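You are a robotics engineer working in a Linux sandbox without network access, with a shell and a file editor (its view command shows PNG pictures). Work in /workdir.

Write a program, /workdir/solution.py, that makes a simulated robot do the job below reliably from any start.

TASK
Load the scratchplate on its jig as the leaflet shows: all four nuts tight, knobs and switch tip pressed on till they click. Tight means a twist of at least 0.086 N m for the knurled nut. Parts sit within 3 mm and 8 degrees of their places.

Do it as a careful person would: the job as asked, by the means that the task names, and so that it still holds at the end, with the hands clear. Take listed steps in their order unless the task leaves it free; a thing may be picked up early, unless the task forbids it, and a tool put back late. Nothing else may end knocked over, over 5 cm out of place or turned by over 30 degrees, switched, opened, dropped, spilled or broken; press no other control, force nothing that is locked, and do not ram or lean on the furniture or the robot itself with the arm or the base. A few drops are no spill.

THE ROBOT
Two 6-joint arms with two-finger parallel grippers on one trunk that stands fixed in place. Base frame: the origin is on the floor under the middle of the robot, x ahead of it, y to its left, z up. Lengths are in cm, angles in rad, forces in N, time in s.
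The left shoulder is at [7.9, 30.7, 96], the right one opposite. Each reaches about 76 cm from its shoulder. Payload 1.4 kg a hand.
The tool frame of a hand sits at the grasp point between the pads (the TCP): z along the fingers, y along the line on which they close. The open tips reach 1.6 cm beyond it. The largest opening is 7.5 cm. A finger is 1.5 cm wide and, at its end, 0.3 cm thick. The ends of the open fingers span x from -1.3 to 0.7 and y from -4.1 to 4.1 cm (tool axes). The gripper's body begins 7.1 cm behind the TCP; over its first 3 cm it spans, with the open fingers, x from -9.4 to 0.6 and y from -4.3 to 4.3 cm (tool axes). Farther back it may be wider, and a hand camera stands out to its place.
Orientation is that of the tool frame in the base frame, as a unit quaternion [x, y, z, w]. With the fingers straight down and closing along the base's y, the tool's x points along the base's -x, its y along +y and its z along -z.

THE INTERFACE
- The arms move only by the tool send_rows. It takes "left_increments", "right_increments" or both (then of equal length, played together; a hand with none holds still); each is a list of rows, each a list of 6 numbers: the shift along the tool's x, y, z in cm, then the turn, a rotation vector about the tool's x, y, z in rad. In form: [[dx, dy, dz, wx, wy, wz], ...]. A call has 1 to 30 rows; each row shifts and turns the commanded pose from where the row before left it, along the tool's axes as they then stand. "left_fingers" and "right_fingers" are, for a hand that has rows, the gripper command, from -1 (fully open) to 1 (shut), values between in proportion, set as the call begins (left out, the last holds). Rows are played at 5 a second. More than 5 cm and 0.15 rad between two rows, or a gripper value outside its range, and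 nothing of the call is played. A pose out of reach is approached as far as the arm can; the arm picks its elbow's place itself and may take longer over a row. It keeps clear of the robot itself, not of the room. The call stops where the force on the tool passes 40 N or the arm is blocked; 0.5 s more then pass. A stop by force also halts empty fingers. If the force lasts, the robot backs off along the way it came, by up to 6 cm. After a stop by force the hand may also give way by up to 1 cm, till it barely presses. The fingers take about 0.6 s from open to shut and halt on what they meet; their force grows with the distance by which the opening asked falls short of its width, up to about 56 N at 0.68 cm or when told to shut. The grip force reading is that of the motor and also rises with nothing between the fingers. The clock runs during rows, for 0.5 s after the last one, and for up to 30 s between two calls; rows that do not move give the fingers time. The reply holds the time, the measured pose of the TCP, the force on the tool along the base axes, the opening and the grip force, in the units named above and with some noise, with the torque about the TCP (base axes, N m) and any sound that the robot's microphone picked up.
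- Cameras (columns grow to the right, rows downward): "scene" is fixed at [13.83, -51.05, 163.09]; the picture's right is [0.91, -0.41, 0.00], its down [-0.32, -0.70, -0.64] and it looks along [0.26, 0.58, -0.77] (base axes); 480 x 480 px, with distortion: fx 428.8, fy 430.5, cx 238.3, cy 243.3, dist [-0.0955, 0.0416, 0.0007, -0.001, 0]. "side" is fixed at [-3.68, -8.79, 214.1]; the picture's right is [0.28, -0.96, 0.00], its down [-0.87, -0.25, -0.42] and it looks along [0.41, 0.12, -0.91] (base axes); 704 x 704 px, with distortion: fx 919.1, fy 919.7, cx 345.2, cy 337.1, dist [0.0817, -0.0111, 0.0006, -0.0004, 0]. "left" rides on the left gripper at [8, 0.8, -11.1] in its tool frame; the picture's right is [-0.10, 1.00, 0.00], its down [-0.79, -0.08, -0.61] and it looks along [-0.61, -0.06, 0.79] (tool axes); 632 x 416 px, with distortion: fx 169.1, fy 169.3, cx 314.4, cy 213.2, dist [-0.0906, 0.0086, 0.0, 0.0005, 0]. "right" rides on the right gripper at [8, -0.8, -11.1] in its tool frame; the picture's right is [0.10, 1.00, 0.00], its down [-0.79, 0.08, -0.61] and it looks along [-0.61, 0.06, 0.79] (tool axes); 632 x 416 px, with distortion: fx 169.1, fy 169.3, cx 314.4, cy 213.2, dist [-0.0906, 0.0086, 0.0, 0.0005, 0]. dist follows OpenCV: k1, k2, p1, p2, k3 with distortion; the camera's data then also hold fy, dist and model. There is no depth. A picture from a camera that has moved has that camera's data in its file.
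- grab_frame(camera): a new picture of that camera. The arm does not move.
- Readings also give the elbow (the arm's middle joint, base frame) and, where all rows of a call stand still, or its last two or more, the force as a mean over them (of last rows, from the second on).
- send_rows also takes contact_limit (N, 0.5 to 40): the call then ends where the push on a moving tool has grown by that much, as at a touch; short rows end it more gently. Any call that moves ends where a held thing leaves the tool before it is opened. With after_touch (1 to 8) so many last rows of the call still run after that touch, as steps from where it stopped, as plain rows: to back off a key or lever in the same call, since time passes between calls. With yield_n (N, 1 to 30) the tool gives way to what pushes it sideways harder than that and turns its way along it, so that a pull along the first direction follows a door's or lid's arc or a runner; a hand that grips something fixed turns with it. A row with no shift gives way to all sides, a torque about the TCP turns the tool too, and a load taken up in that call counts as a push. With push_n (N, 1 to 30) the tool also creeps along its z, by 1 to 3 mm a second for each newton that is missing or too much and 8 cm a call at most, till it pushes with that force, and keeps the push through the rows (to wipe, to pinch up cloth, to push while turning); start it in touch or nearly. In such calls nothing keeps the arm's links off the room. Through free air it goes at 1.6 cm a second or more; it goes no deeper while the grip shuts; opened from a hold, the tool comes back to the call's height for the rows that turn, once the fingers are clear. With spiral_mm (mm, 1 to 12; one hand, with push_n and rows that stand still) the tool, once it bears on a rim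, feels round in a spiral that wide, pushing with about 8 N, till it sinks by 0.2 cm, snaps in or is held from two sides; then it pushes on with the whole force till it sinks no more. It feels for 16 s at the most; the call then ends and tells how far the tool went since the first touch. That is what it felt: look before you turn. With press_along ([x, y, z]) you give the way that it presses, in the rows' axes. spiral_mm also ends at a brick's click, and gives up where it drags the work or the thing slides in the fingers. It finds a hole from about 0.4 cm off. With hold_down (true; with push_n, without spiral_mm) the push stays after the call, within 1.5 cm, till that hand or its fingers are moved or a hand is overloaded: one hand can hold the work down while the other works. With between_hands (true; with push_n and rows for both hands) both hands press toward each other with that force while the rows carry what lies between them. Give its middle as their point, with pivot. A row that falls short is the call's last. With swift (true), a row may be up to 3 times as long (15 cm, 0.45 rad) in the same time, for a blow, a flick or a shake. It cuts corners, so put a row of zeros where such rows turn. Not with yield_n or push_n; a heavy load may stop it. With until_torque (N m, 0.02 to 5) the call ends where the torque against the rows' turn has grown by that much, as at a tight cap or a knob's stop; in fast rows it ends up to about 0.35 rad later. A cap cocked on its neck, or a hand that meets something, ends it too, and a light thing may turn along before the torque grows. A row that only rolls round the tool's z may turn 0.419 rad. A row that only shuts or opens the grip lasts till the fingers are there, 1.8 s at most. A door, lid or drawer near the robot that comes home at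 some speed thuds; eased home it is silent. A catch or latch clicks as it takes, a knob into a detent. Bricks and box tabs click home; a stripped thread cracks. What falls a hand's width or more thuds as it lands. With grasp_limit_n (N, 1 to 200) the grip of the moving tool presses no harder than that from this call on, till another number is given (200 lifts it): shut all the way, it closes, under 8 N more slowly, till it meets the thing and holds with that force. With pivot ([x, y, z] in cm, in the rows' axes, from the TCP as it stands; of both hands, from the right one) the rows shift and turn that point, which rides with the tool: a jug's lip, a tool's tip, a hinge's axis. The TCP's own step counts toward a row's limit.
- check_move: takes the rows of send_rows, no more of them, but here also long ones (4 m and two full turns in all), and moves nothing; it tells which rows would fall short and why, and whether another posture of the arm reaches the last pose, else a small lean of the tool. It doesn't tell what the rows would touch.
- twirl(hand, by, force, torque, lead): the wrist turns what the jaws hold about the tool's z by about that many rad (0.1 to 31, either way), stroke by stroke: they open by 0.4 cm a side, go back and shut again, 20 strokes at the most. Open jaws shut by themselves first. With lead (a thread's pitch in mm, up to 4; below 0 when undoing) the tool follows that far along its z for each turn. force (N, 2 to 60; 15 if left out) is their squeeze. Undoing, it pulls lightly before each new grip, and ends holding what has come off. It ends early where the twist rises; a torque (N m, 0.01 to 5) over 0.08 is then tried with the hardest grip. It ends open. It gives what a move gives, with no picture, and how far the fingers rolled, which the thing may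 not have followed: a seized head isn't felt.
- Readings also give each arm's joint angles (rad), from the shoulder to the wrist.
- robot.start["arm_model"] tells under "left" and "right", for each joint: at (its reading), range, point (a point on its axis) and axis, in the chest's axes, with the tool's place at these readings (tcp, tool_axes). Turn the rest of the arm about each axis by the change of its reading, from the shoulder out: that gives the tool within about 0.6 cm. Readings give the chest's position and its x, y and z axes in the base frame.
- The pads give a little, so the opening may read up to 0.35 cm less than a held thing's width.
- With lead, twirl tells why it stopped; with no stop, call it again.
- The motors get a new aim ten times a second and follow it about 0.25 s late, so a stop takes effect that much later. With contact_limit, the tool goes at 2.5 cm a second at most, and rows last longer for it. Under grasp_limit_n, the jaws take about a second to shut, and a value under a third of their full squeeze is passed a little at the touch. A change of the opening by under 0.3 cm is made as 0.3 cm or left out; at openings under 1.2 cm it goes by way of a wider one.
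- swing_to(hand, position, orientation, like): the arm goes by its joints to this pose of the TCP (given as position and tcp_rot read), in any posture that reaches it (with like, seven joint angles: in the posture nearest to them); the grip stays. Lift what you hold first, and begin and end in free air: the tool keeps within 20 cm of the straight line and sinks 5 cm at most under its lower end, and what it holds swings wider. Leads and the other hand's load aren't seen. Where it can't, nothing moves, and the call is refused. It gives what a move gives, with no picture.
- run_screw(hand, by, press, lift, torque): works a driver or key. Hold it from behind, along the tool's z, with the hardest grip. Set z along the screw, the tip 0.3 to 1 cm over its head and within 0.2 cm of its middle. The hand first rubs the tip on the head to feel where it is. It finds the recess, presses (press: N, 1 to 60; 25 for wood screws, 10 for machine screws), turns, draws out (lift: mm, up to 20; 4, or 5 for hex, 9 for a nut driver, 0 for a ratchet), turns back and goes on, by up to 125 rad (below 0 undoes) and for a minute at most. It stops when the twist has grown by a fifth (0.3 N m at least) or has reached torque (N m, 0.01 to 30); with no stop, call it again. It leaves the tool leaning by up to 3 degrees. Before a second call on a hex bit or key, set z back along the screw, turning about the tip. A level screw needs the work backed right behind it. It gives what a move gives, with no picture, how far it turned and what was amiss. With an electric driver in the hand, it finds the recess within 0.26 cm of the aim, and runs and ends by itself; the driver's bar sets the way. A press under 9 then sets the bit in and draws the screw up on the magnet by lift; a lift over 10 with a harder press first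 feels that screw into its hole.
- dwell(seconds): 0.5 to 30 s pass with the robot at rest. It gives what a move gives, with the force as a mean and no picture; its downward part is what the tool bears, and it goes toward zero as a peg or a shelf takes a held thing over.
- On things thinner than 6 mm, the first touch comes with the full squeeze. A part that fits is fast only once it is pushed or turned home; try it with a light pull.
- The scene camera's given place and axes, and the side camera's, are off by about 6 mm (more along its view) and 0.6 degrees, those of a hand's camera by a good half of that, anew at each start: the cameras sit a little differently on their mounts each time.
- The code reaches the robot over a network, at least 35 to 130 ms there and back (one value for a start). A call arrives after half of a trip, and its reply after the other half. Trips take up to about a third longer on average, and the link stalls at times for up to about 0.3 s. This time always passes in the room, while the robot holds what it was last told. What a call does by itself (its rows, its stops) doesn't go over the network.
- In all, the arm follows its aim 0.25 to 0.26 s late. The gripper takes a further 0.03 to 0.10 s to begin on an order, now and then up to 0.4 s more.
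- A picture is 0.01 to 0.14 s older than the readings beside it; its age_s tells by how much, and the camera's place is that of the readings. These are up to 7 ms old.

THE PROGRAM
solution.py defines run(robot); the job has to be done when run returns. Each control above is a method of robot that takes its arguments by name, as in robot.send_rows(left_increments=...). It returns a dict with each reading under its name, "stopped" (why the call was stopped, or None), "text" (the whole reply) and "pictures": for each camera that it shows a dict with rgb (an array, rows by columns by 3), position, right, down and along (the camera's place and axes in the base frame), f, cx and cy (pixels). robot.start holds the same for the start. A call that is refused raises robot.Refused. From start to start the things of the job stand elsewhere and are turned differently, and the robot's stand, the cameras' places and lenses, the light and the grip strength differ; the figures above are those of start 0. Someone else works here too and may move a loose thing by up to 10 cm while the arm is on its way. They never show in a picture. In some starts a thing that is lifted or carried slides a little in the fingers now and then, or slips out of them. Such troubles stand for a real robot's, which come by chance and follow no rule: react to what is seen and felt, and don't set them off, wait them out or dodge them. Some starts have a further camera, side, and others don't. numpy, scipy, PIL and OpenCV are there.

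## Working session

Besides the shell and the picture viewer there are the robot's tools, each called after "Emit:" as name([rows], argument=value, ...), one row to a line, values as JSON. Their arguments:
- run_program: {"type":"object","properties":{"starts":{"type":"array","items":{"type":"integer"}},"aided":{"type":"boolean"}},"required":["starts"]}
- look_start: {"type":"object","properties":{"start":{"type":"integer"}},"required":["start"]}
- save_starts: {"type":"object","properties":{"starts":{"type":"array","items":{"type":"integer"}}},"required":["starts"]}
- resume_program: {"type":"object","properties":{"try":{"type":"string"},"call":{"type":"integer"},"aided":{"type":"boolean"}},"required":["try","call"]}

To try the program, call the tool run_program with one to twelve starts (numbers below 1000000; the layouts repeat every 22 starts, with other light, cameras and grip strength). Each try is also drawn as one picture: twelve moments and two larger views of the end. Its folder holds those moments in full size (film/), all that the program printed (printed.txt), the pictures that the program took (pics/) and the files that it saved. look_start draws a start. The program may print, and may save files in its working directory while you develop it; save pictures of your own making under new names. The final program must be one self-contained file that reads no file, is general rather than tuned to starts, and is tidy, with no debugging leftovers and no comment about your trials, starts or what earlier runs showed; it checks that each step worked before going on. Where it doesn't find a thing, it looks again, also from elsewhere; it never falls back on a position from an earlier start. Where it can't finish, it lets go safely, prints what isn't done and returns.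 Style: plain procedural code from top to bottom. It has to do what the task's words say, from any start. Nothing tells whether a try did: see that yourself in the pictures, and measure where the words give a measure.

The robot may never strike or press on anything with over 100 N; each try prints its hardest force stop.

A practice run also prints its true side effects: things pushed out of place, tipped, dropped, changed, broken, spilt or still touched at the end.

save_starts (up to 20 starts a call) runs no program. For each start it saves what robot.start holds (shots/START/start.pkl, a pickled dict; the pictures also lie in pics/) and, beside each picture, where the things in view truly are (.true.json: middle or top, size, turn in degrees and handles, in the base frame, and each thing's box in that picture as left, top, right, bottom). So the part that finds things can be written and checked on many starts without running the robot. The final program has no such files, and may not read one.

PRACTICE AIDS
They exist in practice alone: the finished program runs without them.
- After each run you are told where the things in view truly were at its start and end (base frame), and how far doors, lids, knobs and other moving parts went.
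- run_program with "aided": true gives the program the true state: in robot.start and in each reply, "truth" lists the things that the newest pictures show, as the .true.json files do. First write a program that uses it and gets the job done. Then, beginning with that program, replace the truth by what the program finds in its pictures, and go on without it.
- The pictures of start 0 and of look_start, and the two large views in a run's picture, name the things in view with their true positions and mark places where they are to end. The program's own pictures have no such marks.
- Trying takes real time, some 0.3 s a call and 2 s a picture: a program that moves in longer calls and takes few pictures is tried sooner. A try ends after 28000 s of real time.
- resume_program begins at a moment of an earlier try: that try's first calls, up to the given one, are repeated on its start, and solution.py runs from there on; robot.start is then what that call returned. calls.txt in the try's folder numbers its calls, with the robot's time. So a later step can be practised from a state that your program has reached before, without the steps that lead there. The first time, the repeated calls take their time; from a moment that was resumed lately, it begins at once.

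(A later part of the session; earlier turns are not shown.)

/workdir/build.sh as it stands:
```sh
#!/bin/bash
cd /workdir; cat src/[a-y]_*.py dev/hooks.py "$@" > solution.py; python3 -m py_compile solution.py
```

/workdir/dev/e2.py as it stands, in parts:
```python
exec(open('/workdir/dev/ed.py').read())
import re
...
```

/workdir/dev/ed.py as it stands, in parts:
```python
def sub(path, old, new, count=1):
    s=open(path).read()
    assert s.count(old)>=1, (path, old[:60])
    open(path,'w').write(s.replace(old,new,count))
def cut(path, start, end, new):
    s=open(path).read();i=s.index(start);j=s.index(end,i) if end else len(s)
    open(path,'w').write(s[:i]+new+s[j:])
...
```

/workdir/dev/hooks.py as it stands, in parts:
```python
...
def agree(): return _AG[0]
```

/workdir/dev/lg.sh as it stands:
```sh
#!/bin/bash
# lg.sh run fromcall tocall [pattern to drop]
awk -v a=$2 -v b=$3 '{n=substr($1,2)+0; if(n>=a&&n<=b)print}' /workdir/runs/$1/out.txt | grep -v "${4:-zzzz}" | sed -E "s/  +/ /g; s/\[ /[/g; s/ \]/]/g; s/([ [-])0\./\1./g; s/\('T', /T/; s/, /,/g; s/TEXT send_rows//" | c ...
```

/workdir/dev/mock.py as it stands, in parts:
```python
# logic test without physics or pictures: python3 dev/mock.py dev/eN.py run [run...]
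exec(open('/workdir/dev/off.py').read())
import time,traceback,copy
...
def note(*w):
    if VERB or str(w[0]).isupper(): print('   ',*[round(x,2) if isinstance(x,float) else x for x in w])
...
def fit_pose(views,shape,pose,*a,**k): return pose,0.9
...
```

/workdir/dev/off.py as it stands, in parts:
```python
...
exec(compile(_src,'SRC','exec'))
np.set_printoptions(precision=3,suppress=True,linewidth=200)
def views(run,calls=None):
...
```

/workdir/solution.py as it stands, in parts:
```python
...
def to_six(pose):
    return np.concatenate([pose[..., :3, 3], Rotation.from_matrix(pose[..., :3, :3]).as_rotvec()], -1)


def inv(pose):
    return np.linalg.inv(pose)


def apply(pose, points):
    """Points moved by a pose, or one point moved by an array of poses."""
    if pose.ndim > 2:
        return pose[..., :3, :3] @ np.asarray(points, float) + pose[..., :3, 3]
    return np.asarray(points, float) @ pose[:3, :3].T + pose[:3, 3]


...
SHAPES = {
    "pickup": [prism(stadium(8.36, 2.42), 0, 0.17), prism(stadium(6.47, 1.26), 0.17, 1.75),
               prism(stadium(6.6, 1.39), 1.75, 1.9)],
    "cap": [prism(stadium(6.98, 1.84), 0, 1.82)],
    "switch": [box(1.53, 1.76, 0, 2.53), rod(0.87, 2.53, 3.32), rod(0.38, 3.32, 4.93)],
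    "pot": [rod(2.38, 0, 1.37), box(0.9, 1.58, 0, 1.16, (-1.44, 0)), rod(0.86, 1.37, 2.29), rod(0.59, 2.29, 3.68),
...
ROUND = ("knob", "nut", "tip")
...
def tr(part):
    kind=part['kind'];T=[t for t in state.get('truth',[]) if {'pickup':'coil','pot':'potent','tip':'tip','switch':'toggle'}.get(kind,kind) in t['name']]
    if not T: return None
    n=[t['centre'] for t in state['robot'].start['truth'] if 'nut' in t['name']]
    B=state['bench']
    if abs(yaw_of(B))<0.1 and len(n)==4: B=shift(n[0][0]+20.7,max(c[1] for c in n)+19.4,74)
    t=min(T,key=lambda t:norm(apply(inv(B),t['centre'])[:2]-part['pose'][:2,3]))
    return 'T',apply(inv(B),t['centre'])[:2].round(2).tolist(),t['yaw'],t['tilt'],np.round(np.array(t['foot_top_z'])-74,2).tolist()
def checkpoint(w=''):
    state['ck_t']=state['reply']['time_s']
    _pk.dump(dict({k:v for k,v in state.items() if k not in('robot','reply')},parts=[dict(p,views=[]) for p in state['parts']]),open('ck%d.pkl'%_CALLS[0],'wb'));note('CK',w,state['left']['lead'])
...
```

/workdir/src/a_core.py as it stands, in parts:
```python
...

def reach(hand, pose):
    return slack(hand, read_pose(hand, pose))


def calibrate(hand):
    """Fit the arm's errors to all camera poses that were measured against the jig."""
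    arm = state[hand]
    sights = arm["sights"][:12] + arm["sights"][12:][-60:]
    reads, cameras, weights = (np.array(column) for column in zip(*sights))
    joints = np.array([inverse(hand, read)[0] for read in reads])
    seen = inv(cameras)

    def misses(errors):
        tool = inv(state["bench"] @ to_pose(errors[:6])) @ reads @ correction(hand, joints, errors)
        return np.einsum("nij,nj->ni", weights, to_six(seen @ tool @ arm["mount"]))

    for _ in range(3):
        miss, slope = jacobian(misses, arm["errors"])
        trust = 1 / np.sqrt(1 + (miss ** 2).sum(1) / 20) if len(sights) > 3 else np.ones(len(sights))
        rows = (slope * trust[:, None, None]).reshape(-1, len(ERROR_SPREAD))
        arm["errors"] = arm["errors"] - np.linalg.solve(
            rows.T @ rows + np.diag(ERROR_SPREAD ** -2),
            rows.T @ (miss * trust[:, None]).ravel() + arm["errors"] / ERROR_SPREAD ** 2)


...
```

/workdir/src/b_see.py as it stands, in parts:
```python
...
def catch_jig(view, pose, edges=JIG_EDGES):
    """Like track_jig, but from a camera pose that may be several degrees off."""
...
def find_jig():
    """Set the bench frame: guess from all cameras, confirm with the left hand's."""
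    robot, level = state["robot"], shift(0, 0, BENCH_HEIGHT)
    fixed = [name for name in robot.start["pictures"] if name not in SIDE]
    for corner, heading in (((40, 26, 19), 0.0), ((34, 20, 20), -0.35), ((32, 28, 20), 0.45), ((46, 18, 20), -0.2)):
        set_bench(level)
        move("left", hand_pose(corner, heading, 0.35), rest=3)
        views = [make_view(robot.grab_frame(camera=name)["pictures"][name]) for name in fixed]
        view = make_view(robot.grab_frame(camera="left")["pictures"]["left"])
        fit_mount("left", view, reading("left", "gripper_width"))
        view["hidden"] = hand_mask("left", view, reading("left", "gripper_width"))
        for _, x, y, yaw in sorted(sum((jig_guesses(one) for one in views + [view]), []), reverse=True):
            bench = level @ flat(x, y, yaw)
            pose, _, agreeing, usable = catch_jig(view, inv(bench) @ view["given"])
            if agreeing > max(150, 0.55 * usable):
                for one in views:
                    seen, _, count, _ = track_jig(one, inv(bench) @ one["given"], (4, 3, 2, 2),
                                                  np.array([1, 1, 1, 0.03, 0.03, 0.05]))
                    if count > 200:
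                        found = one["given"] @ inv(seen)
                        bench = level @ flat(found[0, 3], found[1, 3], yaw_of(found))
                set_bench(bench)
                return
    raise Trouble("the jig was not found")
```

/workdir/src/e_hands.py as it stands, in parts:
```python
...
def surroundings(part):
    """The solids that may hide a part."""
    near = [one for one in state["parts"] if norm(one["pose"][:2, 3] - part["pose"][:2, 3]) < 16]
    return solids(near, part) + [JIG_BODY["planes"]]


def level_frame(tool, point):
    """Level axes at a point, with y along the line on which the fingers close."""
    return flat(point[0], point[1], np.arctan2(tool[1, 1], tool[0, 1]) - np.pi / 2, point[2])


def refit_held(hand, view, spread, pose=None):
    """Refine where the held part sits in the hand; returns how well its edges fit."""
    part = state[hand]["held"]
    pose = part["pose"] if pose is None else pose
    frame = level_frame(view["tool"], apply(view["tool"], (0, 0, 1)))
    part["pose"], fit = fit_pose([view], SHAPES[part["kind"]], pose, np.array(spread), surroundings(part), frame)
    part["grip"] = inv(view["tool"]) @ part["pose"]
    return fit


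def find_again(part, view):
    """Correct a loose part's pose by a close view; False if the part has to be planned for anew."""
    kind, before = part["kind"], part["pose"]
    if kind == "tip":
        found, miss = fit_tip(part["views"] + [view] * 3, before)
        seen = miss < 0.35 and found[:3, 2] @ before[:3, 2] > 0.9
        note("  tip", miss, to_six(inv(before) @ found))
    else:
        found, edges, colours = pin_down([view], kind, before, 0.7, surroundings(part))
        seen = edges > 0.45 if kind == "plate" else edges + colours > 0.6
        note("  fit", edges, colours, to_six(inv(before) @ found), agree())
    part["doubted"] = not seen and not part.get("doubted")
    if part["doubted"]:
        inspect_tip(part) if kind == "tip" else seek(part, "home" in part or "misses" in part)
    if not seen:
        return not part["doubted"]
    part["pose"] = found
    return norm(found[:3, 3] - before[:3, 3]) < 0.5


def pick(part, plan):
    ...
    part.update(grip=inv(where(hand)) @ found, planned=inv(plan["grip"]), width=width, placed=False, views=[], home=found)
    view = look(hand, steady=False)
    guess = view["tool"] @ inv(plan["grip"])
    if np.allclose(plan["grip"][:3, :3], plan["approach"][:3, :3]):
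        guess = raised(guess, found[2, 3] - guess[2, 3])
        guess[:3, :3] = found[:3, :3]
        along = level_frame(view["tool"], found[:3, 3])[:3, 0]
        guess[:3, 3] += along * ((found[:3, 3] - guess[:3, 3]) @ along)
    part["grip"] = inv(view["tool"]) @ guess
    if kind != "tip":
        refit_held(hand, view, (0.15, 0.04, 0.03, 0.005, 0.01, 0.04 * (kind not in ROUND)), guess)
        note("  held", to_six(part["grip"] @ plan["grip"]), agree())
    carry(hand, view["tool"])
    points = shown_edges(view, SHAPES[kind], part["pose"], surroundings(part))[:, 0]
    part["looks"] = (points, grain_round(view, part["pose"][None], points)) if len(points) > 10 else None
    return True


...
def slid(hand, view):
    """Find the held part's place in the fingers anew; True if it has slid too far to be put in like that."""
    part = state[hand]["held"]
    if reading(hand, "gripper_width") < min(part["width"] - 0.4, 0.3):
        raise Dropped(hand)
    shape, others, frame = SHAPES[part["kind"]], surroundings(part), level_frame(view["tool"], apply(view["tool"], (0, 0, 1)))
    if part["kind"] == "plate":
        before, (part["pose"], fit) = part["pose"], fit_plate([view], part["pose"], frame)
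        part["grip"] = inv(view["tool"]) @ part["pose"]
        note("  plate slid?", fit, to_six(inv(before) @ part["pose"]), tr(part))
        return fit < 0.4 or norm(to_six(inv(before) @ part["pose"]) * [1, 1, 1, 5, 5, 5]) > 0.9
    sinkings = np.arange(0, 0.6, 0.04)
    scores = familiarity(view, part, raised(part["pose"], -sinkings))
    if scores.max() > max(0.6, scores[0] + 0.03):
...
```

```bash
cd /workdir && cat > dev/e3.py <<'E'
exec(open('/workdir/dev/ed.py').read())
cut(E,'def refit_held(','def find_again(','')
sub(E,'''    part["grip"] = inv(view["tool"]) @ guess
    if kind != "tip":
        refit_held(hand, view, (0.15, 0.04, 0.03, 0.005, 0.01, 0.04 * (kind not in ROUND)), guess)
        note("  held", to_six(part["grip"] @ plan["grip"]), agree())
''','''    if kind != "tip":
        spread = np.array([0.15, 0.04, 0.03, 0.005, 0.01, 0.04 * (kind not in ROUND)])
        guess = fit_pose([view], SHAPES[kind], guess, spread, surroundings(part), between_pads(view))[0]
    part["grip"] = inv(view["tool"]) @ guess
    note("  held", to_six(part["grip"] @ plan["grip"]), agree())
''')
sub(E,'''def find_again(''','''def between_pads(view):
    return level_frame(view["tool"], apply(view["tool"], (0, 0, 1)))


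def find_again(''')
sub(E,'''surroundings(part), level_frame(view["tool"], apply(view["tool"], (0, 0, 1)))''','''surroundings(part), between_pads(view)''')
sub(F,'''level_frame(view["tool"], apply(view["tool"], (0, 0, 1)))''','''between_pads(view)''')
s=open('/workdir/dev/off.py').read().replace("np.set_printoptions","def note(*w): print(*w)\ndef tr(p): return None\ndef agree(): return None\nnp.set_printoptions",1);open('/workdir/dev/off.py','w').write(s)
E
cat dev/ed.py; python3 dev/e3.py; sed -n 200,215p src/e_hands.py; cat dev/mock.py | head -30
cat > final.sh <<'E'
#!/bin/bash
cd /workdir; cat src/[a-y]_*.py | grep -v '^ *note(\|^ *checkpoint(' > solution.py; python3 -m py_compile solution.py; python3 dev/lint.py
E
chmod +x final.sh
cat > dev/lint.py <<'E'
import ast,re,builtins,symtable
src=open('/workdir/solution.py').read();tree=ast.parse(src)
top={n.name for n in tree.body if isinstance(n,(ast.FunctionDef,ast.ClassDef))}|{t.id for n in tree.body if isinstance(n,ast.Assign) for x in n.targets for t in ast.walk(x) if isinstance(t,ast.Name)}
loads=[n.id for n in ast.walk(tree) if isinstance(n,ast.Name) and isinstance(n.ctx,ast.Load)]
print('unused top',[n for n in top if n not in loads and n!='run'])
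def und(t):
    for s in t.get_symbols():
        if s.is_global() and s.is_referenced() and s.get_name() not in top|{'np','cv2','ConvexHull','Rotation'} and not hasattr(builtins,s.get_name()): print('undefined',t.get_name(),s.get_name())
    for c in t.get_children(): und(c)
und(symtable.symtable(src,'s','exec'))
for f in tree.body:
    if isinstance(f,ast.FunctionDef):
        st={n.id for n in ast.walk(f) if isinstance(n,ast.Name) and isinstance(n.ctx,ast.Store)}|{a.arg for a in f.args.args}
        ld={n.id for n in ast.walk(f) if isinstance(n,ast.Name) and isinstance(n.ctx,ast.Load)}
        u=st-ld-{'_'}
        if u: print('unused in',f.name,u)
print('lines',src.count('\n'),'long',[i+1 for i,l in enumerate(src.split('\n')) if len(l)>130])
E
./final.sh
```

```text
def sub(path, old, new, count=1):
    s=open(path).read()
    assert s.count(old)>=1, (path, old[:60])
    open(path,'w').write(s.replace(old,new,count))
def cut(path, start, end, new):
    s=open(path).read();i=s.index(start);j=s.index(end,i) if end else len(s)
    open(path,'w').write(s[:i]+new+s[j:])
A,B,C,D,E,F,G,H=['/workdir/src/'+n+'.py' for n in 'a_core b_see c_parts d_plan e_hands f_job g_fasten h_run'.split()]

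def level_frame(tool, point):
    """Level axes at a point, with y along the line on which the fingers close."""
    return flat(point[0], point[1], np.arctan2(tool[1, 1], tool[0, 1]) - np.pi / 2, point[2])


def between_pads(view):
    return level_frame(view["tool"], apply(view["tool"], (0, 0, 1)))


def find_again(part, view):
    """Correct a loose part's pose by a close view; False if the part has to be planned for anew."""
    kind, before = part["kind"], part["pose"]
    if kind == "tip":
        found, miss = fit_tip(part["views"] + [view] * 3, before)
        seen = miss < 0.35 and found[:3, 2] @ before[:3, 2] > 0.9
# logic test without physics or pictures: python3 dev/mock.py dev/eN.py run [run...]
exec(open('/workdir/dev/off.py').read())
import time,traceback,copy
K={**pickle.load(open('dev/known0.pkl','rb')),**pickle.load(open('dev/known1.pkl','rb'))}
VERB=os.environ.get('V')
def note(*w):
    if VERB or str(w[0]).isupper(): print('   ',*[round(x,2) if isinstance(x,float) else x for x in w])
class Mock:
    class Refused(Exception): pass
    def __init__(s,start):
        s.start=start;s.r=dict(start);s.P={};s.n=0
        for h in SIDE:
            P=shift(start[h+'_position']);P[:3,:3]=Rotation.from_quat(start[h+'_tcp_rot']).as_matrix();s.P[h]=P
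    def send_rows(s,**k):
        s.n+=1;s.r=dict(s.r,stopped=None,text='')
        for h in SIDE:
            for row in k.get(h+'_increments',[]):
                f=3 if k.get('swift') else 1;assert norm(row[:3])<=5*f and (norm(row[3:])<=0.15*f or norm(row[3:5])<1e-6),row
                s.P[h]=s.P[h]@to_pose(row);s.r['time_s']+=0.2
            if h+'_fingers' in k:
                w=(1-k[h+'_fingers'])*3.75;s.r[h+'_gripper_width']=w if w>0.01 else state.get('mock_width',0)
            s.r[h+'_position']=s.P[h][:3,3].copy();s.r[h+'_tcp_rot']=Rotation.from_matrix(s.P[h][:3,:3]).as_quat()
        s.r['time_s']+=0.7;return s.r
    def dwell(s,seconds): return s.r
def look(hand,steady=True):
    t=where(hand);carry(hand,t);state['pics']=state.get('pics',0)+1;state[hand]['sights']=[0]*9
    return dict(tool=t,agree=0,fixed=True,hand=hand,pose=t@CAMERA_MOUNT[hand])
def pin_down(views,kind,pose,*a,**k): return pose,0.8,0.8
def fit_pose(views,shape,pose,*a,**k): return pose,0.9
def search_pose(views,shape,poses,*a,**k): return poses[len(poses)//2],0.9
unused top ['reach']
undefined top x
undefined top z
undefined top y
undefined top slot
undefined top pocket
undefined top stud
undefined top hole
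undefined top piece
undefined top tilt
undefined top spin
undefined top side
undefined top radii
undefined top floor
undefined top contact
undefined top worse
undefined top kind
undefined top k
undefined top top
undefined top height
unused in find_jig {'pose'}
lines 2710 long [1157, 1160, 1296, 1444, 1667, 2052, 2119, 2232, 2454, 2501, 2683]
```

```bash
cd /workdir && cat > dev/e4.py <<'E'
exec(open('/workdir/dev/ed.py').read())
cut(A,'def reach(hand','def calibrate(','')
sub(B,'pose, _, agreeing, usable = catch_jig(view, inv(bench) @ view["given"])','agreeing, usable = catch_jig(view, inv(bench) @ view["given"])[2:]')
sub('/workdir/dev/lint.py',"if s.is_global() and","if t.get_name()!='top' and s.is_global() and")
E
python3 dev/e4.py; ./final.sh; ./build.sh dev/empty.py; python3 dev/mock.py dev/empty.py 23 24 26 2>&1 | tail
```

```text
unused top []
lines 2706 long [1153, 1156, 1292, 1440, 1663, 2048, 2115, 2228, 2450, 2497, 2679]
== 23 [65. 23.]
   pickup 60   pickup 85   pickup 110   cap 136   cap 164   cap 191   pot 222   pot 293   jack 319   switch 347   plate 428   nut 500   nut 575   nut 651   nut 725   tip 836   knob 866   knob 894The scratchplate is loaded.
   calls 335 pics 144 robot 898s cpu 42s
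== 24 [64. 23.]
   pickup 58SEEK    pickup 99   pickup 150   cap 181   cap 209   cap 239   pot 314   pot 342   jack 373   switch 402   plate 484   nut 556   nut 634   nut 706   nut 777   tip 859   knob 890   knob 921The scratchplate is loaded.
   calls 339 pics 143 robot 925s cpu 36s
== 26 [65. 23.]
   pickup 59   pickup 85   pickup 112   cap 143   cap 178   cap 211   pot 237   pot 265   jack 295   switch 326   plate 414   nut 490   nut 564   nut 637   nut 708   tip 811   knob 844SEEK    knob 884The scratchplate is loaded.
   calls 324 pics 137 robot 888s cpu 30s
```

Emit:
run_program(starts=[198,199,200,201,202,203,204,205,206,207,208,209], aided=false)

```text
start 198: the program ran to its end; ended at 1589 s after 716 calls; force stops 0; side effects: none; picture: runs/038_start198/film.png
truly, at the start (base frame, cm): single-coil pickup middle [38.9, 47.7, 75.0], turned -37.0 degrees; pickup cap middle [41.1, 28.5, 74.9], turned -99.0 degrees; single-coil pickup middle [42.5, 39.0, 75.0], turned -104.0 degrees; pickup cap middle [39.8, 21.6, 74.9], turned 75.0 degrees; single-coil pickup middle [42.1, 33.4, 75.0], turned -90.0 degrees; pickup cap middle [49.3, 24.5, 74.9], turned 7.0 degrees; toggle switch middle [54.9, 17.8, 76.5], turned -1.0 degrees; potentiometer middle [45.4, 5.1, 75.8], turned 20.0 degrees; potentiometer middle [45.3, -3.5, 75.8], turned 79.0 degrees; output jack middle [48.1, 12.9, 75.5], turned 170.0 degrees; tortoiseshell scratchplate middle [59.8, 1.2, 75.3], turned -90.0 degrees; knurled nut middle [39.1, 13.6, 75.5], turned -90.0 degrees; knurled nut middle [39.1, 9.8, 75.5], turned -90.0 degrees; knurled nut middle [39.1, 6.0, 75.5], turned -90.0 degrees; knurled nut middle [39.1, 2.2, 75.5], turned -90.0 degrees; dome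 knob middle [43.5, -8.3, 74.9], turned -59.0 degrees
truly, at the end (base frame, cm): single-coil pickup middle [62.2, 29.4, 77.2], turned -89.0 degrees; pickup cap middle [62.1, 40.6, 77.4], turned -89.0 degrees; single-coil pickup middle [62.2, 35.0, 77.2], turned -90.0 degrees; pickup cap middle [62.2, 35.0, 77.4], turned 90.0 degrees; single-coil pickup middle [62.2, 40.6, 77.2], turned -90.0 degrees; pickup cap middle [62.2, 29.4, 77.4], turned -89.0 degrees; toggle switch middle [54.9, 37.8, 77.5], turned 90.0 degrees; potentiometer middle [54.6, 33.0, 77.9], turned -93.0 degrees; potentiometer middle [54.6, 28.2, 77.9], turned -92.0 degrees; output jack middle [56.1, 23.5, 76.9], turned -92.0 degrees; tortoiseshell scratchplate middle [59.8, 33.3, 77.7], turned -89.0 degrees; knurled nut middle [54.9, 37.8, 78.1], turned -60.0 degrees; knurled nut middle [54.9, 28.2, 78.1], turned -73.0 degrees; knurled nut middle [54.9, 32.9, 78.1], turned -52.0 degrees; knurled nut middle [56.1, 23.5, 78.1], turned -97.0 degrees; dome knob middle [54.9, 28.2, 79.4], turned -59.0 degrees
The scratchplate is loaded.

start 199: the program ran to its end; ended at 425 s after 191 calls; force stops 0; side effects: none; picture: runs/038_start199/film.png
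truly, at the start (base frame, cm): single-coil pickup middle [48.8, 32.6, 75.0], turned -69.0 degrees; pickup cap middle [43.8, 20.3, 74.9], turned -93.0 degrees; single-coil pickup middle [64.0, 40.6, 75.0], turned -89.0 degrees; pickup cap middle [56.0, 6.5, 74.9], turned 99.0 degrees; single-coil pickup middle [47.8, 14.7, 75.0], turned -95.0 degrees; pickup cap middle [46.0, 9.3, 74.9], turned -88.0 degrees; toggle switch middle [53.8, -9.5, 76.5], turned 54.0 degrees; potentiometer middle [51.9, -18.9, 75.8], turned 113.0 degrees; potentiometer middle [51.9, -3.5, 75.8], turned 4.0 degrees; output jack middle [40.4, -1.8, 75.5], turned -152.0 degrees; tortoiseshell scratchplate middle [64.8, -8.8, 75.3], turned -90.0 degrees; knurled nut middle [44.1, 3.6, 75.5], turned -90.0 degrees; knurled nut middle [44.1, -0.2, 75.5], turned -90.0 degrees; knurled nut middle [44.1, -4.0, 75.5], turned -90.0 degrees; knurled nut middle [44.1, -7.8, 75.5], turned -90.0 degrees; dome knob middle [53.5, 1.7, 74.9], turned -177.0 degrees
truly, at the end (base frame, cm): single-coil pickup middle [67.2, 30.6, 77.2], turned -90.0 degrees; pickup cap middle [43.8, 20.3, 74.9], turned -93.0 degrees; single-coil pickup middle [64.4, 40.2, 75.0], turned -82.0 degrees; pickup cap middle [56.0, 6.5, 74.9], turned 99.0 degrees; single-coil pickup middle [67.2, 25.0, 77.2], turned -90.0 degrees; pickup cap middle [46.0, 9.3, 74.9], turned -88.0 degrees; toggle switch middle [53.8, -9.5, 76.5], turned 54.0 degrees; potentiometer middle [51.9, -18.9, 75.8], turned 113.0 degrees; potentiometer middle [51.9, -3.5, 75.8], turned 4.0 degrees; output jack middle [40.4, -1.8, 75.5], turned -152.0 degrees; tortoiseshell scratchplate middle [64.8, -8.8, 75.3], turned -90.0 degrees; knurled nut middle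 [44.1, 3.6, 75.5], turned -90.0 degrees; knurled nut middle [44.1, -0.2, 75.5], turned -90.0 degrees; knurled nut middle [44.1, -4.0, 75.5], turned -90.0 degrees; knurled nut middle [44.1, -7.8, 75.5], turned -90.0 degrees; dome knob middle [53.5, 1.7, 74.9], turned -177.0 degrees
Stopped because the pickup could not be put in its place. Not done: pickup, cap, cap, cap, pot, pot, jack, switch, plate, nut, nut, nut, nut, tip, knob, knob.

start 200: the program ran to its end; ended at 1742 s after 834 calls; force stops 0; side effects: none; picture: runs/038_start200/film.png
truly, at the start (base frame, cm): single-coil pickup middle [51.4, 35.7, 75.0], turned -145.0 degrees; pickup cap middle [44.7, 20.2, 74.9], turned -161.0 degrees; single-coil pickup middle [45.8, 28.2, 75.0], turned -84.0 degrees; pickup cap middle [45.3, 13.1, 74.9], turned -85.0 degrees; single-coil pickup middle [42.4, 38.1, 75.0], turned -134.0 degrees; pickup cap middle [51.6, 6.9, 74.9], turned -98.0 degrees; toggle switch middle [49.7, -5.9, 76.5], turned -130.0 degrees; potentiometer middle [54.1, 13.4, 75.8], turned 34.0 degrees; potentiometer middle [45.8, -20.0, 75.8], turned 76.0 degrees; output jack middle [48.2, -11.6, 75.5], turned 0.0 degrees; tortoiseshell scratchplate middle [65.8, -4.9, 75.3], turned -87.0 degrees; knurled nut middle [44.1, 3.6, 75.5], turned -90.0 degrees; knurled nut middle [44.1, -0.2, 75.5], turned -90.0 degrees; knurled nut middle [44.1, -4.0, 75.5], turned -90.0 degrees; knurled nut middle [44.1, -7.8, 75.5], turned -90.0 degrees; dome knob middle [54.0, -14.8, 74.9], turned 105.0 degrees
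truly, at the end (base frame, cm): single-coil pickup middle [67.2, 19.4, 77.2], turned -90.0 degrees; pickup cap middle [67.2, 19.4, 77.4], turned -90.0 degrees; pickup cap middle [67.2, 25.0, 77.4], turned -90.0 degrees; single-coil pickup middle [67.2, 25.0, 77.2], turned -90.0 degrees; pickup cap middle [67.1, 30.6, 77.4], turned -89.0 degrees; toggle switch middle [59.9, 27.8, 77.5], turned -90.0 degrees; potentiometer middle [59.6, 18.2, 77.9], turned -92.0 degrees; potentiometer middle [59.6, 23.0, 77.9], turned -92.0 degrees; output jack middle [61.1, 13.5, 76.9], turned 87.0 degrees; tortoiseshell scratchplate middle [64.8, 23.2, 77.7], turned -90.0 degrees; knurled nut middle [59.9, 27.8, 78.1], turned 50.0 degrees; knurled nut middle [59.9, 23.0, 78.1], turned -70.0 degrees; knurled nut middle [59.9, 18.2, 78.1], turned -95.0 degrees; knurled nut middle [61.1, 13.5, 78.1], turned -175.0 degrees; dome knob middle [59.9, 18.2, 79.4], turned 105.0 degrees; dome knob middle [59.9, 23.0, 79.4], turned -55.0 degrees
The scratchplate is loaded.

start 201: the program ran to its end; ended at 1731 s after 789 calls; force stops 0; side effects: none; picture: runs/038_start201/film.png
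truly, at the start (base frame, cm): single-coil pickup middle [37.1, 36.4, 75.0], turned -79.0 degrees; pickup cap middle [31.3, 14.0, 74.9], turned 174.0 degrees; single-coil pickup middle [35.6, 31.3, 75.0], turned -87.0 degrees; pickup cap middle [37.3, 14.0, 74.9], turned -90.0 degrees; single-coil pickup middle [39.7, 26.7, 75.0], turned -89.0 degrees; pickup cap middle [34.6, 21.6, 74.9], turned 108.0 degrees; toggle switch middle [44.4, 33.7, 76.5], turned -103.0 degrees; potentiometer middle [41.0, -11.8, 75.8], turned 18.0 degrees; potentiometer middle [39.3, 3.6, 75.8], turned 166.0 degrees; output jack middle [40.9, 9.4, 75.5], turned -63.0 degrees; tortoiseshell scratchplate middle [54.8, -8.8, 75.3], turned -90.0 degrees; knurled nut middle [34.1, 3.6, 75.5], turned -90.0 degrees; knurled nut middle [34.1, -0.2, 75.5], turned -90.0 degrees; knurled nut middle [34.1, -4.0, 75.5], turned -90.0 degrees; knurled nut middle [34.1, -7.8, 75.5], turned -90.0 degrees; dome knob middle [33.1, -18.6, 74.9], turned -99.0 degrees
truly, at the end (base frame, cm): single-coil pickup middle [57.2, 19.4, 77.2], turned -90.0 degrees; pickup cap middle [57.2, 30.6, 77.4], turned -90.0 degrees; single-coil pickup middle [57.2, 30.6, 77.2], turned -90.0 degrees; pickup cap middle [57.2, 19.4, 77.4], turned -90.0 degrees; single-coil pickup middle [57.2, 25.0, 77.2], turned -90.0 degrees; pickup cap middle [57.2, 25.0, 77.4], turned 90.0 degrees; toggle switch middle [49.9, 27.7, 77.5], turned -90.0 degrees; potentiometer middle [49.5, 18.2, 77.9], turned -90.0 degrees; potentiometer middle [49.6, 22.9, 77.9], turned -91.0 degrees; output jack middle [51.1, 13.5, 76.9], turned -91.0 degrees; tortoiseshell scratchplate middle [54.8, 23.3, 77.7], turned -90.0 degrees; knurled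 nut middle [51.1, 13.5, 78.1], turned -101.0 degrees; knurled nut middle [49.9, 18.2, 78.1], turned -94.0 degrees; knurled nut middle [49.9, 22.9, 78.1], turned -105.0 degrees; knurled nut middle [49.9, 27.7, 78.1], turned -94.0 degrees; dome knob middle [49.9, 22.9, 79.4], turned -98.0 degrees
The scratchplate is loaded.

start 202: the program ran to its end; ended at 1598 s after 762 calls; force stops 0; side effects: none; picture: runs/038_start202/film.png
truly, at the start (base frame, cm): single-coil pickup middle [49.0, 36.3, 75.0], turned 102.0 degrees; pickup cap middle [45.4, 15.6, 74.9], turned 90.0 degrees; single-coil pickup middle [50.5, 28.5, 75.0], turned -90.0 degrees; pickup cap middle [40.2, 3.2, 74.9], turned 174.0 degrees; single-coil pickup middle [50.7, 23.9, 75.0], turned -91.0 degrees; pickup cap middle [52.3, 16.6, 74.9], turned -10.0 degrees; toggle switch middle [43.4, 31.8, 76.5], turned 170.0 degrees; potentiometer middle [45.9, 7.9, 75.8], turned -136.0 degrees; potentiometer middle [49.3, -15.7, 75.8], turned 158.0 degrees; output jack middle [53.9, 5.3, 75.5], turned 175.0 degrees; tortoiseshell scratchplate middle [64.8, -8.8, 75.3], turned -90.0 degrees; knurled nut middle [44.1, 3.6, 75.5], turned -90.0 degrees; knurled nut middle [44.1, -0.2, 75.5], turned -90.0 degrees; knurled nut middle [44.1, -4.0, 75.5], turned -90.0 degrees; knurled nut middle [44.1, -7.8, 75.5], turned -90.0 degrees; dome knob middle [68.1, 8.2, 74.9], turned -78.0 degrees
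truly, at the end (base frame, cm): single-coil pickup middle [67.2, 19.4, 77.2], turned 90.0 degrees; pickup cap middle [67.1, 25.0, 77.4], turned 90.0 degrees; single-coil pickup middle [67.2, 30.6, 77.2], turned -90.0 degrees; pickup cap middle [67.1, 30.6, 77.4], turned -90.0 degrees; single-coil pickup middle [67.2, 25.0, 77.2], turned -90.0 degrees; pickup cap middle [67.1, 19.4, 77.4], turned 90.0 degrees; toggle switch middle [59.9, 27.8, 77.5], turned 89.0 degrees; potentiometer middle [59.6, 23.0, 77.9], turned -91.0 degrees; potentiometer middle [59.6, 18.2, 77.9], turned -92.0 degrees; output jack middle [61.1, 13.5, 76.9], turned -90.0 degrees; tortoiseshell scratchplate middle [64.7, 23.2, 77.7], turned -90.0 degrees; knurled nut middle [59.9, 23.0, 78.1], turned -86.0 degrees; knurled nut middle [59.9, 27.8, 78.1], turned -74.0 degrees; knurled nut middle [59.9, 18.2, 78.1], turned -76.0 degrees; knurled nut middle [61.1, 13.5, 78.1], turned 171.0 degrees; dome knob middle [59.9, 18.2, 79.4], turned -82.0 degrees
The scratchplate is loaded.

start 203: the program ran to its end; ended at 1619 s after 758 calls; force stops 0; side effects: none; picture: runs/038_start203/film.png
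truly, at the start (base frame, cm): single-coil pickup middle [44.3, 34.4, 75.0], turned -160.0 degrees; pickup cap middle [42.6, 19.7, 74.9], turned -69.0 degrees; single-coil pickup middle [38.7, 31.5, 75.0], turned 2.0 degrees; pickup cap middle [43.3, 14.2, 74.9], turned -95.0 degrees; single-coil pickup middle [39.7, 8.7, 75.0], turned 72.0 degrees; pickup cap middle [35.6, 20.8, 74.9], turned -175.0 degrees; toggle switch middle [45.2, 26.1, 76.5], turned 57.0 degrees; potentiometer middle [47.7, -3.0, 75.8], turned 70.0 degrees; potentiometer middle [41.5, -17.2, 75.8], turned 111.0 degrees; output jack middle [60.7, 6.9, 75.5], turned -117.0 degrees; tortoiseshell scratchplate middle [59.8, -8.8, 75.3], turned -90.0 degrees; knurled nut middle [39.1, 3.6, 75.5], turned -90.0 degrees; knurled nut middle [39.1, -0.2, 75.5], turned -90.0 degrees; knurled nut middle [39.1, -4.0, 75.5], turned -90.0 degrees; knurled nut middle [39.1, -7.8, 75.5], turned -90.0 degrees; dome knob middle [47.5, 3.4, 74.9], turned 46.0 degrees
truly, at the end (base frame, cm): single-coil pickup middle [62.2, 19.4, 77.2], turned 90.0 degrees; pickup cap middle [62.2, 25.1, 77.4], turned -90.0 degrees; pickup cap middle [62.2, 19.5, 77.4], turned -90.0 degrees; single-coil pickup middle [62.2, 30.6, 77.2], turned 90.0 degrees; pickup cap middle [62.2, 30.6, 77.4], turned -89.0 degrees; toggle switch middle [54.9, 27.8, 77.5], turned 91.0 degrees; potentiometer middle [54.6, 23.0, 77.9], turned -92.0 degrees; output jack middle [56.1, 13.5, 76.9], turned -92.0 degrees; tortoiseshell scratchplate middle [59.8, 23.3, 77.7], turned -90.0 degrees; knurled nut middle [54.9, 27.8, 78.1], turned -98.0 degrees; knurled nut middle [54.9, 22.9, 78.1], turned -92.0 degrees; knurled nut middle [56.1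, 13.5, 78.1], turned -99.0 degrees; knurled nut middle [54.9, 18.1, 78.1], turned -109.0 degrees; dome knob middle [54.9, 22.9, 79.4], turned 45.0 degrees; dome knob middle [54.9, 18.1, 79.4], turned 109.0 degrees; switch tip middle [54.9, 27.8, 79.7], turned -51.0 degrees
The scratchplate is loaded.

start 204: the program ran to its end; ended at 1378 s after 661 calls; force stops 0; side effects: none; picture: runs/038_start204/film.png
truly, at the start (base frame, cm): single-coil pickup middle [43.5, 37.0, 75.0], turned -13.0 degrees; pickup cap middle [49.6, 17.9, 74.9], turned 82.0 degrees; single-coil pickup middle [47.0, 28.4, 75.0], turned -93.0 degrees; pickup cap middle [70.3, 7.6, 74.9], turned 68.0 degrees; single-coil pickup middle [47.9, 22.8, 75.0], turned 94.0 degrees; pickup cap middle [43.3, 10.9, 74.9], turned 127.0 degrees; toggle switch middle [49.7, 34.6, 76.5], turned 90.0 degrees; potentiometer middle [55.2, 7.2, 75.8], turned -30.0 degrees; potentiometer middle [49.1, 1.5, 75.8], turned -13.0 degrees; output jack middle [43.5, -20.7, 75.5], turned -116.0 degrees; tortoiseshell scratchplate middle [64.0, -8.9, 75.3], turned -90.0 degrees; knurled nut middle [44.1, 3.6, 75.5], turned -90.0 degrees; knurled nut middle [44.1, -0.2, 75.5], turned -90.0 degrees; knurled nut middle [44.1, -4.0, 75.5], turned -90.0 degrees; knurled nut middle [44.1, -7.8, 75.5], turned -90.0 degrees; dome knob middle [51.5, -13.0, 74.9], turned -144.0 degrees
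truly, at the end (base frame, cm): single-coil pickup middle [67.2, 30.5, 77.2], turned -90.0 degrees; pickup cap middle [67.2, 24.9, 77.4], turned 89.0 degrees; single-coil pickup middle [67.2, 24.9, 77.2], turned -90.0 degrees; pickup cap middle [67.1, 19.3, 77.4], turned 89.0 degrees; single-coil pickup middle [67.2, 19.3, 77.2], turned 90.0 degrees; pickup cap middle [67.2, 30.5, 77.4], turned 89.0 degrees; toggle switch middle [60.0, 27.8, 77.9], turned 87.0 degrees; potentiometer middle [59.5, 23.0, 78.4], turned -94.0 degrees; potentiometer middle [59.4, 18.5, 78.5], turned -131.0 degrees; output jack middle [61.0, 13.5, 77.0], turned -90.0 degrees; tortoiseshell scratchplate middle [64.7, 23.2, 78.0], turned -91.0 degrees; knurled nut middle [60.0, 27.8, 78.4], turned -121.0 degrees; knurled nut middle [59.9, 23.0, 78.5], turned -84.0 degrees; knurled nut middle [44.1, -4.0, 75.5], turned -90.0 degrees; knurled nut middle [59.7, 18.2, 78.6], turned -148.0 degrees; dome knob middle [51.5, -13.0, 74.9], turned -144.0 degrees
Stopped because a nut does not get tight. Not done: nut, nut, tip, knob, knob.

start 205: the program ran to its end; ended at 1587 s after 687 calls; force stops 0; side effects: none; picture: runs/038_start205/film.png
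truly, at the start (base frame, cm): single-coil pickup middle [37.6, 43.2, 75.0], turned 11.0 degrees; pickup cap middle [37.6, 14.8, 74.9], turned -173.0 degrees; single-coil pickup middle [47.2, 39.3, 75.0], turned -7.0 degrees; pickup cap middle [51.7, 11.2, 74.9], turned -87.0 degrees; single-coil pickup middle [42.9, 29.7, 75.0], turned -86.0 degrees; pickup cap middle [45.2, 21.6, 74.9], turned 39.0 degrees; toggle switch middle [45.1, 9.2, 76.5], turned 63.0 degrees; potentiometer middle [47.3, -4.0, 75.8], turned -13.0 degrees; potentiometer middle [35.3, 1.4, 75.8], turned -77.0 degrees; output jack middle [46.8, -13.6, 75.5], turned -75.0 degrees; tortoiseshell scratchplate middle [59.8, -3.8, 75.3], turned -90.0 degrees; knurled nut middle [39.1, 8.6, 75.5], turned -90.0 degrees; knurled nut middle [39.1, 4.8, 75.5], turned -90.0 degrees; knurled nut middle [39.1, 1.0, 75.5], turned -90.0 degrees; knurled nut middle [39.1, -2.8, 75.5], turned -90.0 degrees; dome knob middle [40.3, -16.0, 74.9], turned -98.0 degrees
truly, at the end (base frame, cm): single-coil pickup middle [62.2, 24.3, 77.2], turned -90.0 degrees; pickup cap middle [62.3, 30.0, 77.4], turned -90.0 degrees; single-coil pickup middle [62.2, 35.5, 77.2], turned -90.0 degrees; pickup cap middle [62.3, 35.5, 77.4], turned -90.0 degrees; single-coil pickup middle [62.2, 30.0, 77.2], turned -91.0 degrees; pickup cap middle [62.3, 24.4, 77.4], turned 90.0 degrees; toggle switch middle [54.9, 32.8, 77.5], turned 88.0 degrees; potentiometer middle [54.6, 23.2, 77.9], turned -91.0 degrees; potentiometer middle [54.6, 28.0, 77.9], turned -92.0 degrees; output jack middle [56.1, 18.5, 76.9], turned -93.0 degrees; tortoiseshell scratchplate middle [59.9, 28.2, 77.7], turned -90.0 degrees; knurled nut middle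 [54.9, 23.2, 78.1], turned -100.0 degrees; knurled nut middle [54.9, 27.9, 78.1], turned -86.0 degrees; knurled nut middle [54.9, 32.8, 78.1], turned -118.0 degrees; knurled nut middle [56.1, 18.5, 78.1], turned -104.0 degrees; dome knob middle [54.9, 23.2, 79.4], turned -99.0 degrees
The scratchplate is loaded.

start 206: the program ran to its end; ended at 1297 s after 588 calls; force stops 0; side effects: none; picture: runs/038_start206/film.png
truly, at the start (base frame, cm): single-coil pickup middle [38.3, 41.4, 75.0], turned -11.0 degrees; pickup cap middle [25.5, 22.7, 74.9], turned -11.0 degrees; single-coil pickup middle [29.1, 43.4, 75.0], turned 88.0 degrees; pickup cap middle [33.0, 19.4, 74.9], turned -106.0 degrees; single-coil pickup middle [37.3, 27.9, 75.0], turned -3.0 degrees; pickup cap middle [35.0, 14.7, 74.9], turned -83.0 degrees; toggle switch middle [30.6, 25.3, 76.5], turned -31.0 degrees; potentiometer middle [23.8, 32.1, 75.8], turned 3.0 degrees; potentiometer middle [37.8, 8.5, 75.8], turned -67.0 degrees; output jack middle [35.9, 3.5, 75.5], turned 72.0 degrees; tortoiseshell scratchplate middle [52.1, -2.6, 75.3], turned -97.0 degrees; knurled nut middle [29.1, 8.6, 75.5], turned -90.0 degrees; knurled nut middle [29.1, 4.8, 75.5], turned -90.0 degrees; knurled nut middle [29.1, 1.0, 75.5], turned -90.0 degrees; knurled nut middle [29.1, -2.8, 75.5], turned -90.0 degrees; dome knob middle [24.7, -4.7, 74.9], turned -170.0 degrees
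truly, at the end (base frame, cm): single-coil pickup middle [52.2, 30.0, 77.2], turned -90.0 degrees; pickup cap middle [52.2, 24.4, 77.4], turned 90.0 degrees; single-coil pickup middle [52.2, 24.4, 77.2], turned -90.0 degrees; pickup cap middle [52.2, 30.0, 77.4], turned -90.0 degrees; single-coil pickup middle [52.2, 35.6, 77.2], turned -90.0 degrees; pickup cap middle [52.2, 35.6, 77.4], turned -89.0 degrees; toggle switch middle [44.9, 32.7, 77.5], turned -89.0 degrees; potentiometer middle [44.5, 23.2, 77.9], turned -92.0 degrees; potentiometer middle [44.6, 28.0, 77.9], turned -91.0 degrees; output jack middle [46.1, 18.5, 76.9], turned 87.0 degrees; tortoiseshell scratchplate middle [49.7, 28.2, 77.7], turned -90.0 degrees; knurled nut middle [44.9, 32.7, 78.1], turned -123.0 degrees; knurled nut middle [44.9, 28.0, 78.1], turned 12.0 degrees; knurled nut middle [46.1, 18.5, 78.1], turned -37.0 degrees; knurled nut middle [44.9, 23.1, 78.1], turned 22.0 degrees; dome knob middle [44.9, 23.1, 79.4], turned -48.0 degrees
The scratchplate is loaded.

start 207: the program ran to its end; ended at 1712 s after 815 calls; force stops 0; side effects: none; picture: runs/038_start207/film.png
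truly, at the start (base frame, cm): single-coil pickup middle [43.8, 43.7, 75.0], turned -165.0 degrees; pickup cap middle [57.3, 43.2, 74.9], turned 115.0 degrees; single-coil pickup middle [40.4, 10.1, 75.0], turned 2.0 degrees; pickup cap middle [45.1, 21.5, 74.9], turned -68.0 degrees; single-coil pickup middle [51.4, 28.2, 75.0], turned -89.0 degrees; pickup cap middle [49.1, 15.9, 74.9], turned -76.0 degrees; toggle switch middle [51.5, 36.0, 76.5], turned 19.0 degrees; potentiometer middle [53.3, 23.0, 75.8], turned -61.0 degrees; potentiometer middle [66.4, 12.4, 75.8], turned 77.0 degrees; output jack middle [47.7, -15.8, 75.5], turned -3.0 degrees; tortoiseshell scratchplate middle [64.8, -3.8, 75.3], turned -90.0 degrees; knurled nut middle [44.1, 8.6, 75.5], turned -90.0 degrees; knurled nut middle [44.1, 4.8, 75.5], turned -90.0 degrees; knurled nut middle [44.1, 1.0, 75.5], turned -90.0 degrees; knurled nut middle [44.1, -2.8, 75.5], turned -90.0 degrees; dome knob middle [50.0, 8.8, 74.9], turned 61.0 degrees
truly, at the end (base frame, cm): single-coil pickup middle [67.2, 24.3, 77.2], turned 90.0 degrees; pickup cap middle [67.2, 24.3, 77.4], turned 89.0 degrees; single-coil pickup middle [67.2, 35.5, 77.2], turned 90.0 degrees; pickup cap middle [67.2, 29.9, 77.4], turned -91.0 degrees; single-coil pickup middle [67.2, 29.9, 77.2], turned -90.0 degrees; pickup cap middle [67.3, 35.5, 77.4], turned -90.0 degrees; toggle switch middle [59.9, 32.8, 77.5], turned -91.0 degrees; potentiometer middle [59.6, 28.0, 77.9], turned -93.0 degrees; potentiometer middle [59.6, 23.2, 77.9], turned -91.0 degrees; output jack middle [61.1, 18.5, 76.9], turned 87.0 degrees; tortoiseshell scratchplate middle [64.8, 28.2, 77.7], turned -90.0 degrees; knurled nut middle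 [59.9, 32.8, 78.1], turned -44.0 degrees; knurled nut middle [59.9, 27.9, 78.1], turned -90.0 degrees; knurled nut middle [60.0, 23.2, 78.1], turned -75.0 degrees; knurled nut middle [61.1, 18.5, 78.1], turned -146.0 degrees; dome knob middle [59.9, 27.9, 79.4], turned 61.0 degrees
The scratchplate is loaded.

start 208: the program ran to its end; ended at 1658 s after 785 calls; force stops 0; side effects: none; picture: runs/038_start208/film.png
truly, at the start (base frame, cm): single-coil pickup middle [36.1, 40.2, 75.0], turned -90.0 degrees; pickup cap middle [35.7, 34.2, 74.9], turned -128.0 degrees; single-coil pickup middle [37.6, 16.8, 75.0], turned -94.0 degrees; pickup cap middle [42.0, 45.1, 74.9], turned 109.0 degrees; single-coil pickup middle [37.1, 25.8, 75.0], turned -113.0 degrees; pickup cap middle [36.5, -13.9, 74.9], turned 180.0 degrees; toggle switch middle [47.8, 12.3, 76.5], turned -2.0 degrees; potentiometer middle [41.3, 10.8, 75.8], turned -159.0 degrees; potentiometer middle [57.4, 12.2, 75.8], turned 50.0 degrees; output jack middle [37.7, 0.9, 75.5], turned 163.0 degrees; tortoiseshell scratchplate middle [54.8, -3.8, 75.3], turned -90.0 degrees; knurled nut middle [34.1, 8.6, 75.5], turned -90.0 degrees; knurled nut middle [34.1, 4.8, 75.5], turned -90.0 degrees; knurled nut middle [34.1, 1.0, 75.5], turned -90.0 degrees; knurled nut middle [34.1, -2.8, 75.5], turned -90.0 degrees; dome knob middle [30.2, -10.8, 74.9], turned 84.0 degrees
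truly, at the end (base frame, cm): single-coil pickup middle [57.2, 35.6, 77.2], turned -90.0 degrees; pickup cap middle [57.2, 35.6, 77.4], turned -89.0 degrees; single-coil pickup middle [57.2, 30.0, 77.2], turned -90.0 degrees; pickup cap middle [57.2, 24.4, 77.4], turned 90.0 degrees; single-coil pickup middle [57.2, 24.4, 77.2], turned -90.0 degrees; pickup cap middle [57.2, 30.0, 77.4], turned -90.0 degrees; toggle switch middle [49.9, 32.8, 77.5], turned -93.0 degrees; potentiometer middle [49.5, 28.0, 77.9], turned -93.0 degrees; potentiometer middle [49.6, 23.2, 77.9], turned -92.0 degrees; output jack middle [51.1, 18.5, 76.9], turned 87.0 degrees; tortoiseshell scratchplate middle [54.8, 28.2, 77.7], turned -90.0 degrees; knurled nut middle [49.9, 32.8, 78.1], turned -60.0 degrees; knurled nut middle [51.1, 18.5, 78.1], turned -93.0 degrees; knurled nut middle [49.9, 23.2, 78.1], turned -72.0 degrees; knurled nut middle [49.9, 27.9, 78.1], turned -73.0 degrees; dome knob middle [49.9, 23.2, 79.4], turned 84.0 degrees
The scratchplate is loaded.

start 209: the program ran to its end; ended at 1579 s after 748 calls; force stops 1, the hardest at 40 N; side effects: none; picture: runs/038_start209/film.png
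truly, at the start (base frame, cm): single-coil pickup middle [48.4, 36.8, 75.0], turned -59.0 degrees; pickup cap middle [48.1, 7.0, 74.9], turned 1.0 degrees; single-coil pickup middle [49.1, 29.7, 75.0], turned -89.0 degrees; pickup cap middle [50.1, 15.9, 74.9], turned 87.0 degrees; single-coil pickup middle [48.8, 24.5, 75.0], turned -92.0 degrees; pickup cap middle [54.7, -12.1, 74.9], turned 58.0 degrees; toggle switch middle [39.9, 23.7, 76.5], turned 29.0 degrees; potentiometer middle [41.8, 17.2, 75.8], turned -13.0 degrees; potentiometer middle [51.6, -19.0, 75.8], turned 143.0 degrees; output jack middle [53.5, 4.3, 75.5], turned 115.0 degrees; tortoiseshell scratchplate middle [69.2, -8.7, 75.3], turned -89.0 degrees; knurled nut middle [44.1, 3.6, 75.5], turned -90.0 degrees; knurled nut middle [44.1, -0.2, 75.5], turned -90.0 degrees; knurled nut middle [44.1, -4.0, 75.5], turned -90.0 degrees; knurled nut middle [44.1, -7.8, 75.5], turned -90.0 degrees; dome knob middle [42.8, -17.0, 74.9], turned -9.0 degrees
truly, at the end (base frame, cm): pickup cap middle [67.2, 25.0, 77.4], turned 91.0 degrees; single-coil pickup middle [67.2, 30.6, 77.2], turned -90.0 degrees; pickup cap middle [67.1, 30.6, 77.4], turned 91.0 degrees; single-coil pickup middle [67.2, 25.0, 77.2], turned -90.0 degrees; pickup cap middle [67.2, 19.4, 77.4], turned 90.0 degrees; toggle switch middle [59.9, 27.8, 77.5], turned 90.0 degrees; potentiometer middle [59.6, 23.0, 77.9], turned -89.0 degrees; potentiometer middle [59.6, 18.2, 77.9], turned -93.0 degrees; output jack middle [61.1, 13.5, 76.9], turned 87.0 degrees; tortoiseshell scratchplate middle [64.7, 23.2, 77.7], turned -89.0 degrees; knurled nut middle [59.9, 27.8, 78.1], turned -90.0 degrees; knurled nut middle [60.0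, 23.0, 78.1], turned -94.0 degrees; knurled nut middle [61.1, 13.5, 78.1], turned -172.0 degrees; knurled nut middle [59.9, 18.1, 78.1], turned -88.0 degrees; dome knob middle [59.9, 18.1, 79.4], turned -9.0 degrees; dome knob middle [60.0, 23.0, 79.4], turned 77.0 degrees
The scratchplate is loaded.
```

```bash
cd /workdir; W=170 dev/lg.sh 038_start199 60 200 "align\|  peck\|back" | cut -c1-150 | tail -70
```

```text
[80 115s] plan pickup left True -.44
[83 130s] pick pickup left [.369 .7 -.]
[84 130s] fit .63 .42 [.041 .043 -. . . .004] (302,342)
[86 135s] lag [.002 -.023 .048 .002 -.007 -.003] width 1.4 1.39 29.4 None
[87 135s] held [-.049 -.006 .015 .002 -.005 .004] (262,316)
[90 144s] slid? .9151489 .9151489 .0 1.578 1.578 [. . -.] [2.448 7.601 3.704] None
[107 175s] slid? .91201866 .91201866 .0 1.563 1.563 [.12 -. -.] [2.478 7.599 3.156] None
[124 206s] slid? .95653737 .95653737 .0 1.63 1.63 [-. . .] [2.395 7.537 2.878] None
[133 219s] down [.099 -.047 .009 -. -.005 -.008] (319,339) None
[136 224s] seated None
[136 224s] CK pickup [.232 -.142 .149 .003 -.008 .001]
[136 224s] plan pickup left True -.44
[138 237s] pick pickup left [-.078 .7 .]
[139 237s] fit .622 .469 [.032 .033 -. . . .007] (232,261)
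[141 241s] lag [-.1 .007 .027 .002 -.001 -.001] width 1.38 1.39 28.9 None
[142 241s] held [.076 -. -. .01 -.003 .013] (194,238)
[145 248s] slid? .7723873 .8769836 .16 1.507 1.507 [-. . -.] [2.497 2.014 3.767] None
[151 257s] down [.106 -.042 .156 -.001 -.002 -.003] (283,300) None
[154 262s] seated None
[154 262s] CK pickup [.224 -.169 .189 .002 -.007 -.002]
[154 262s] plan pickup left True -4.147
[156 272s] pick pickup left [.023 .728 .297]
[157 272s] fit .679 .483 [.051 .023 . . . -.001] (203,213)
[159 277s] lag [-.314 -.081 -.172 .003 .007 .003] width 1.38 1.39 29.2 None
[160 277s] held [.161 .001 -.107 -.017 .003 -.017] (174,200)
[161 277s]  stopped in row 5 (left hand): the held thing left the tool; the commanded pose is now the measured one
[161 279s] DROPPED pickup [-.068 14.851 4.336] None
[167 286s] blot [-.658 17.231 .95] .874 1.0
[167 286s] blot [-.321 17.274 .95] .946 1.0
[167 286s] blot [.685 17.438 .95] .644 1.0
[167 286s] blot [-2.019 16.677 .482] .625 -.985
[167 286s] blot [-3.557 6.312 3.548] .272 -.276
[173 301s] close [-.306 17.261 .95] 1.13 1.0 2 None
[173 301s] plan pickup left True -3.588
[173 301s] BLOCKED there is no free way
[174 306s] plan pickup left True -3.888
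[174 306s] BLOCKED there is no free way
[175 309s] plan pickup left True -4.077
[175 309s] BLOCKED there is no free way
[176 312s] plan pickup left False -4.49
[176 312s] BLOCKED there is no free way
[177 315s] plan pickup left False -4.573
[177 315s] BLOCKED there is no free way
[178 318s] plan pickup left True -4.762
[178 318s] BLOCKED there is no free way
[179 321s] plan pickup left True -4.767
[179 321s] BLOCKED there is no free way
[180 328s] plan pickup left True -4.978
[180 328s] BLOCKED there is no free way
[181 341s] plan pickup left False -5.197
[181 341s] BLOCKED there is no free way
[182 348s] plan pickup left True -5.315
[182 348s] BLOCKED there is no free way
[183 361s] plan pickup left False -5.444
[183 361s] BLOCKED there is no free way
[184 368s] plan pickup left True -5.745
[184 368s] BLOCKED there is no free way
[185 373s] plan pickup left True -5.809
[185 373s] BLOCKED there is no free way
[186 379s] plan pickup left True -5.83
[186 379s] BLOCKED there is no free way
[187 385s] plan pickup left True -5.911
[187 385s] BLOCKED there is no free way
[188 397s] plan pickup left True -5.98
[188 397s] BLOCKED there is no free way
[189 410s] plan pickup left True -6.095
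[189 410s] BLOCKED there is no free way
[191 425s] real 632.683 cpu 143.296 rss 347
```

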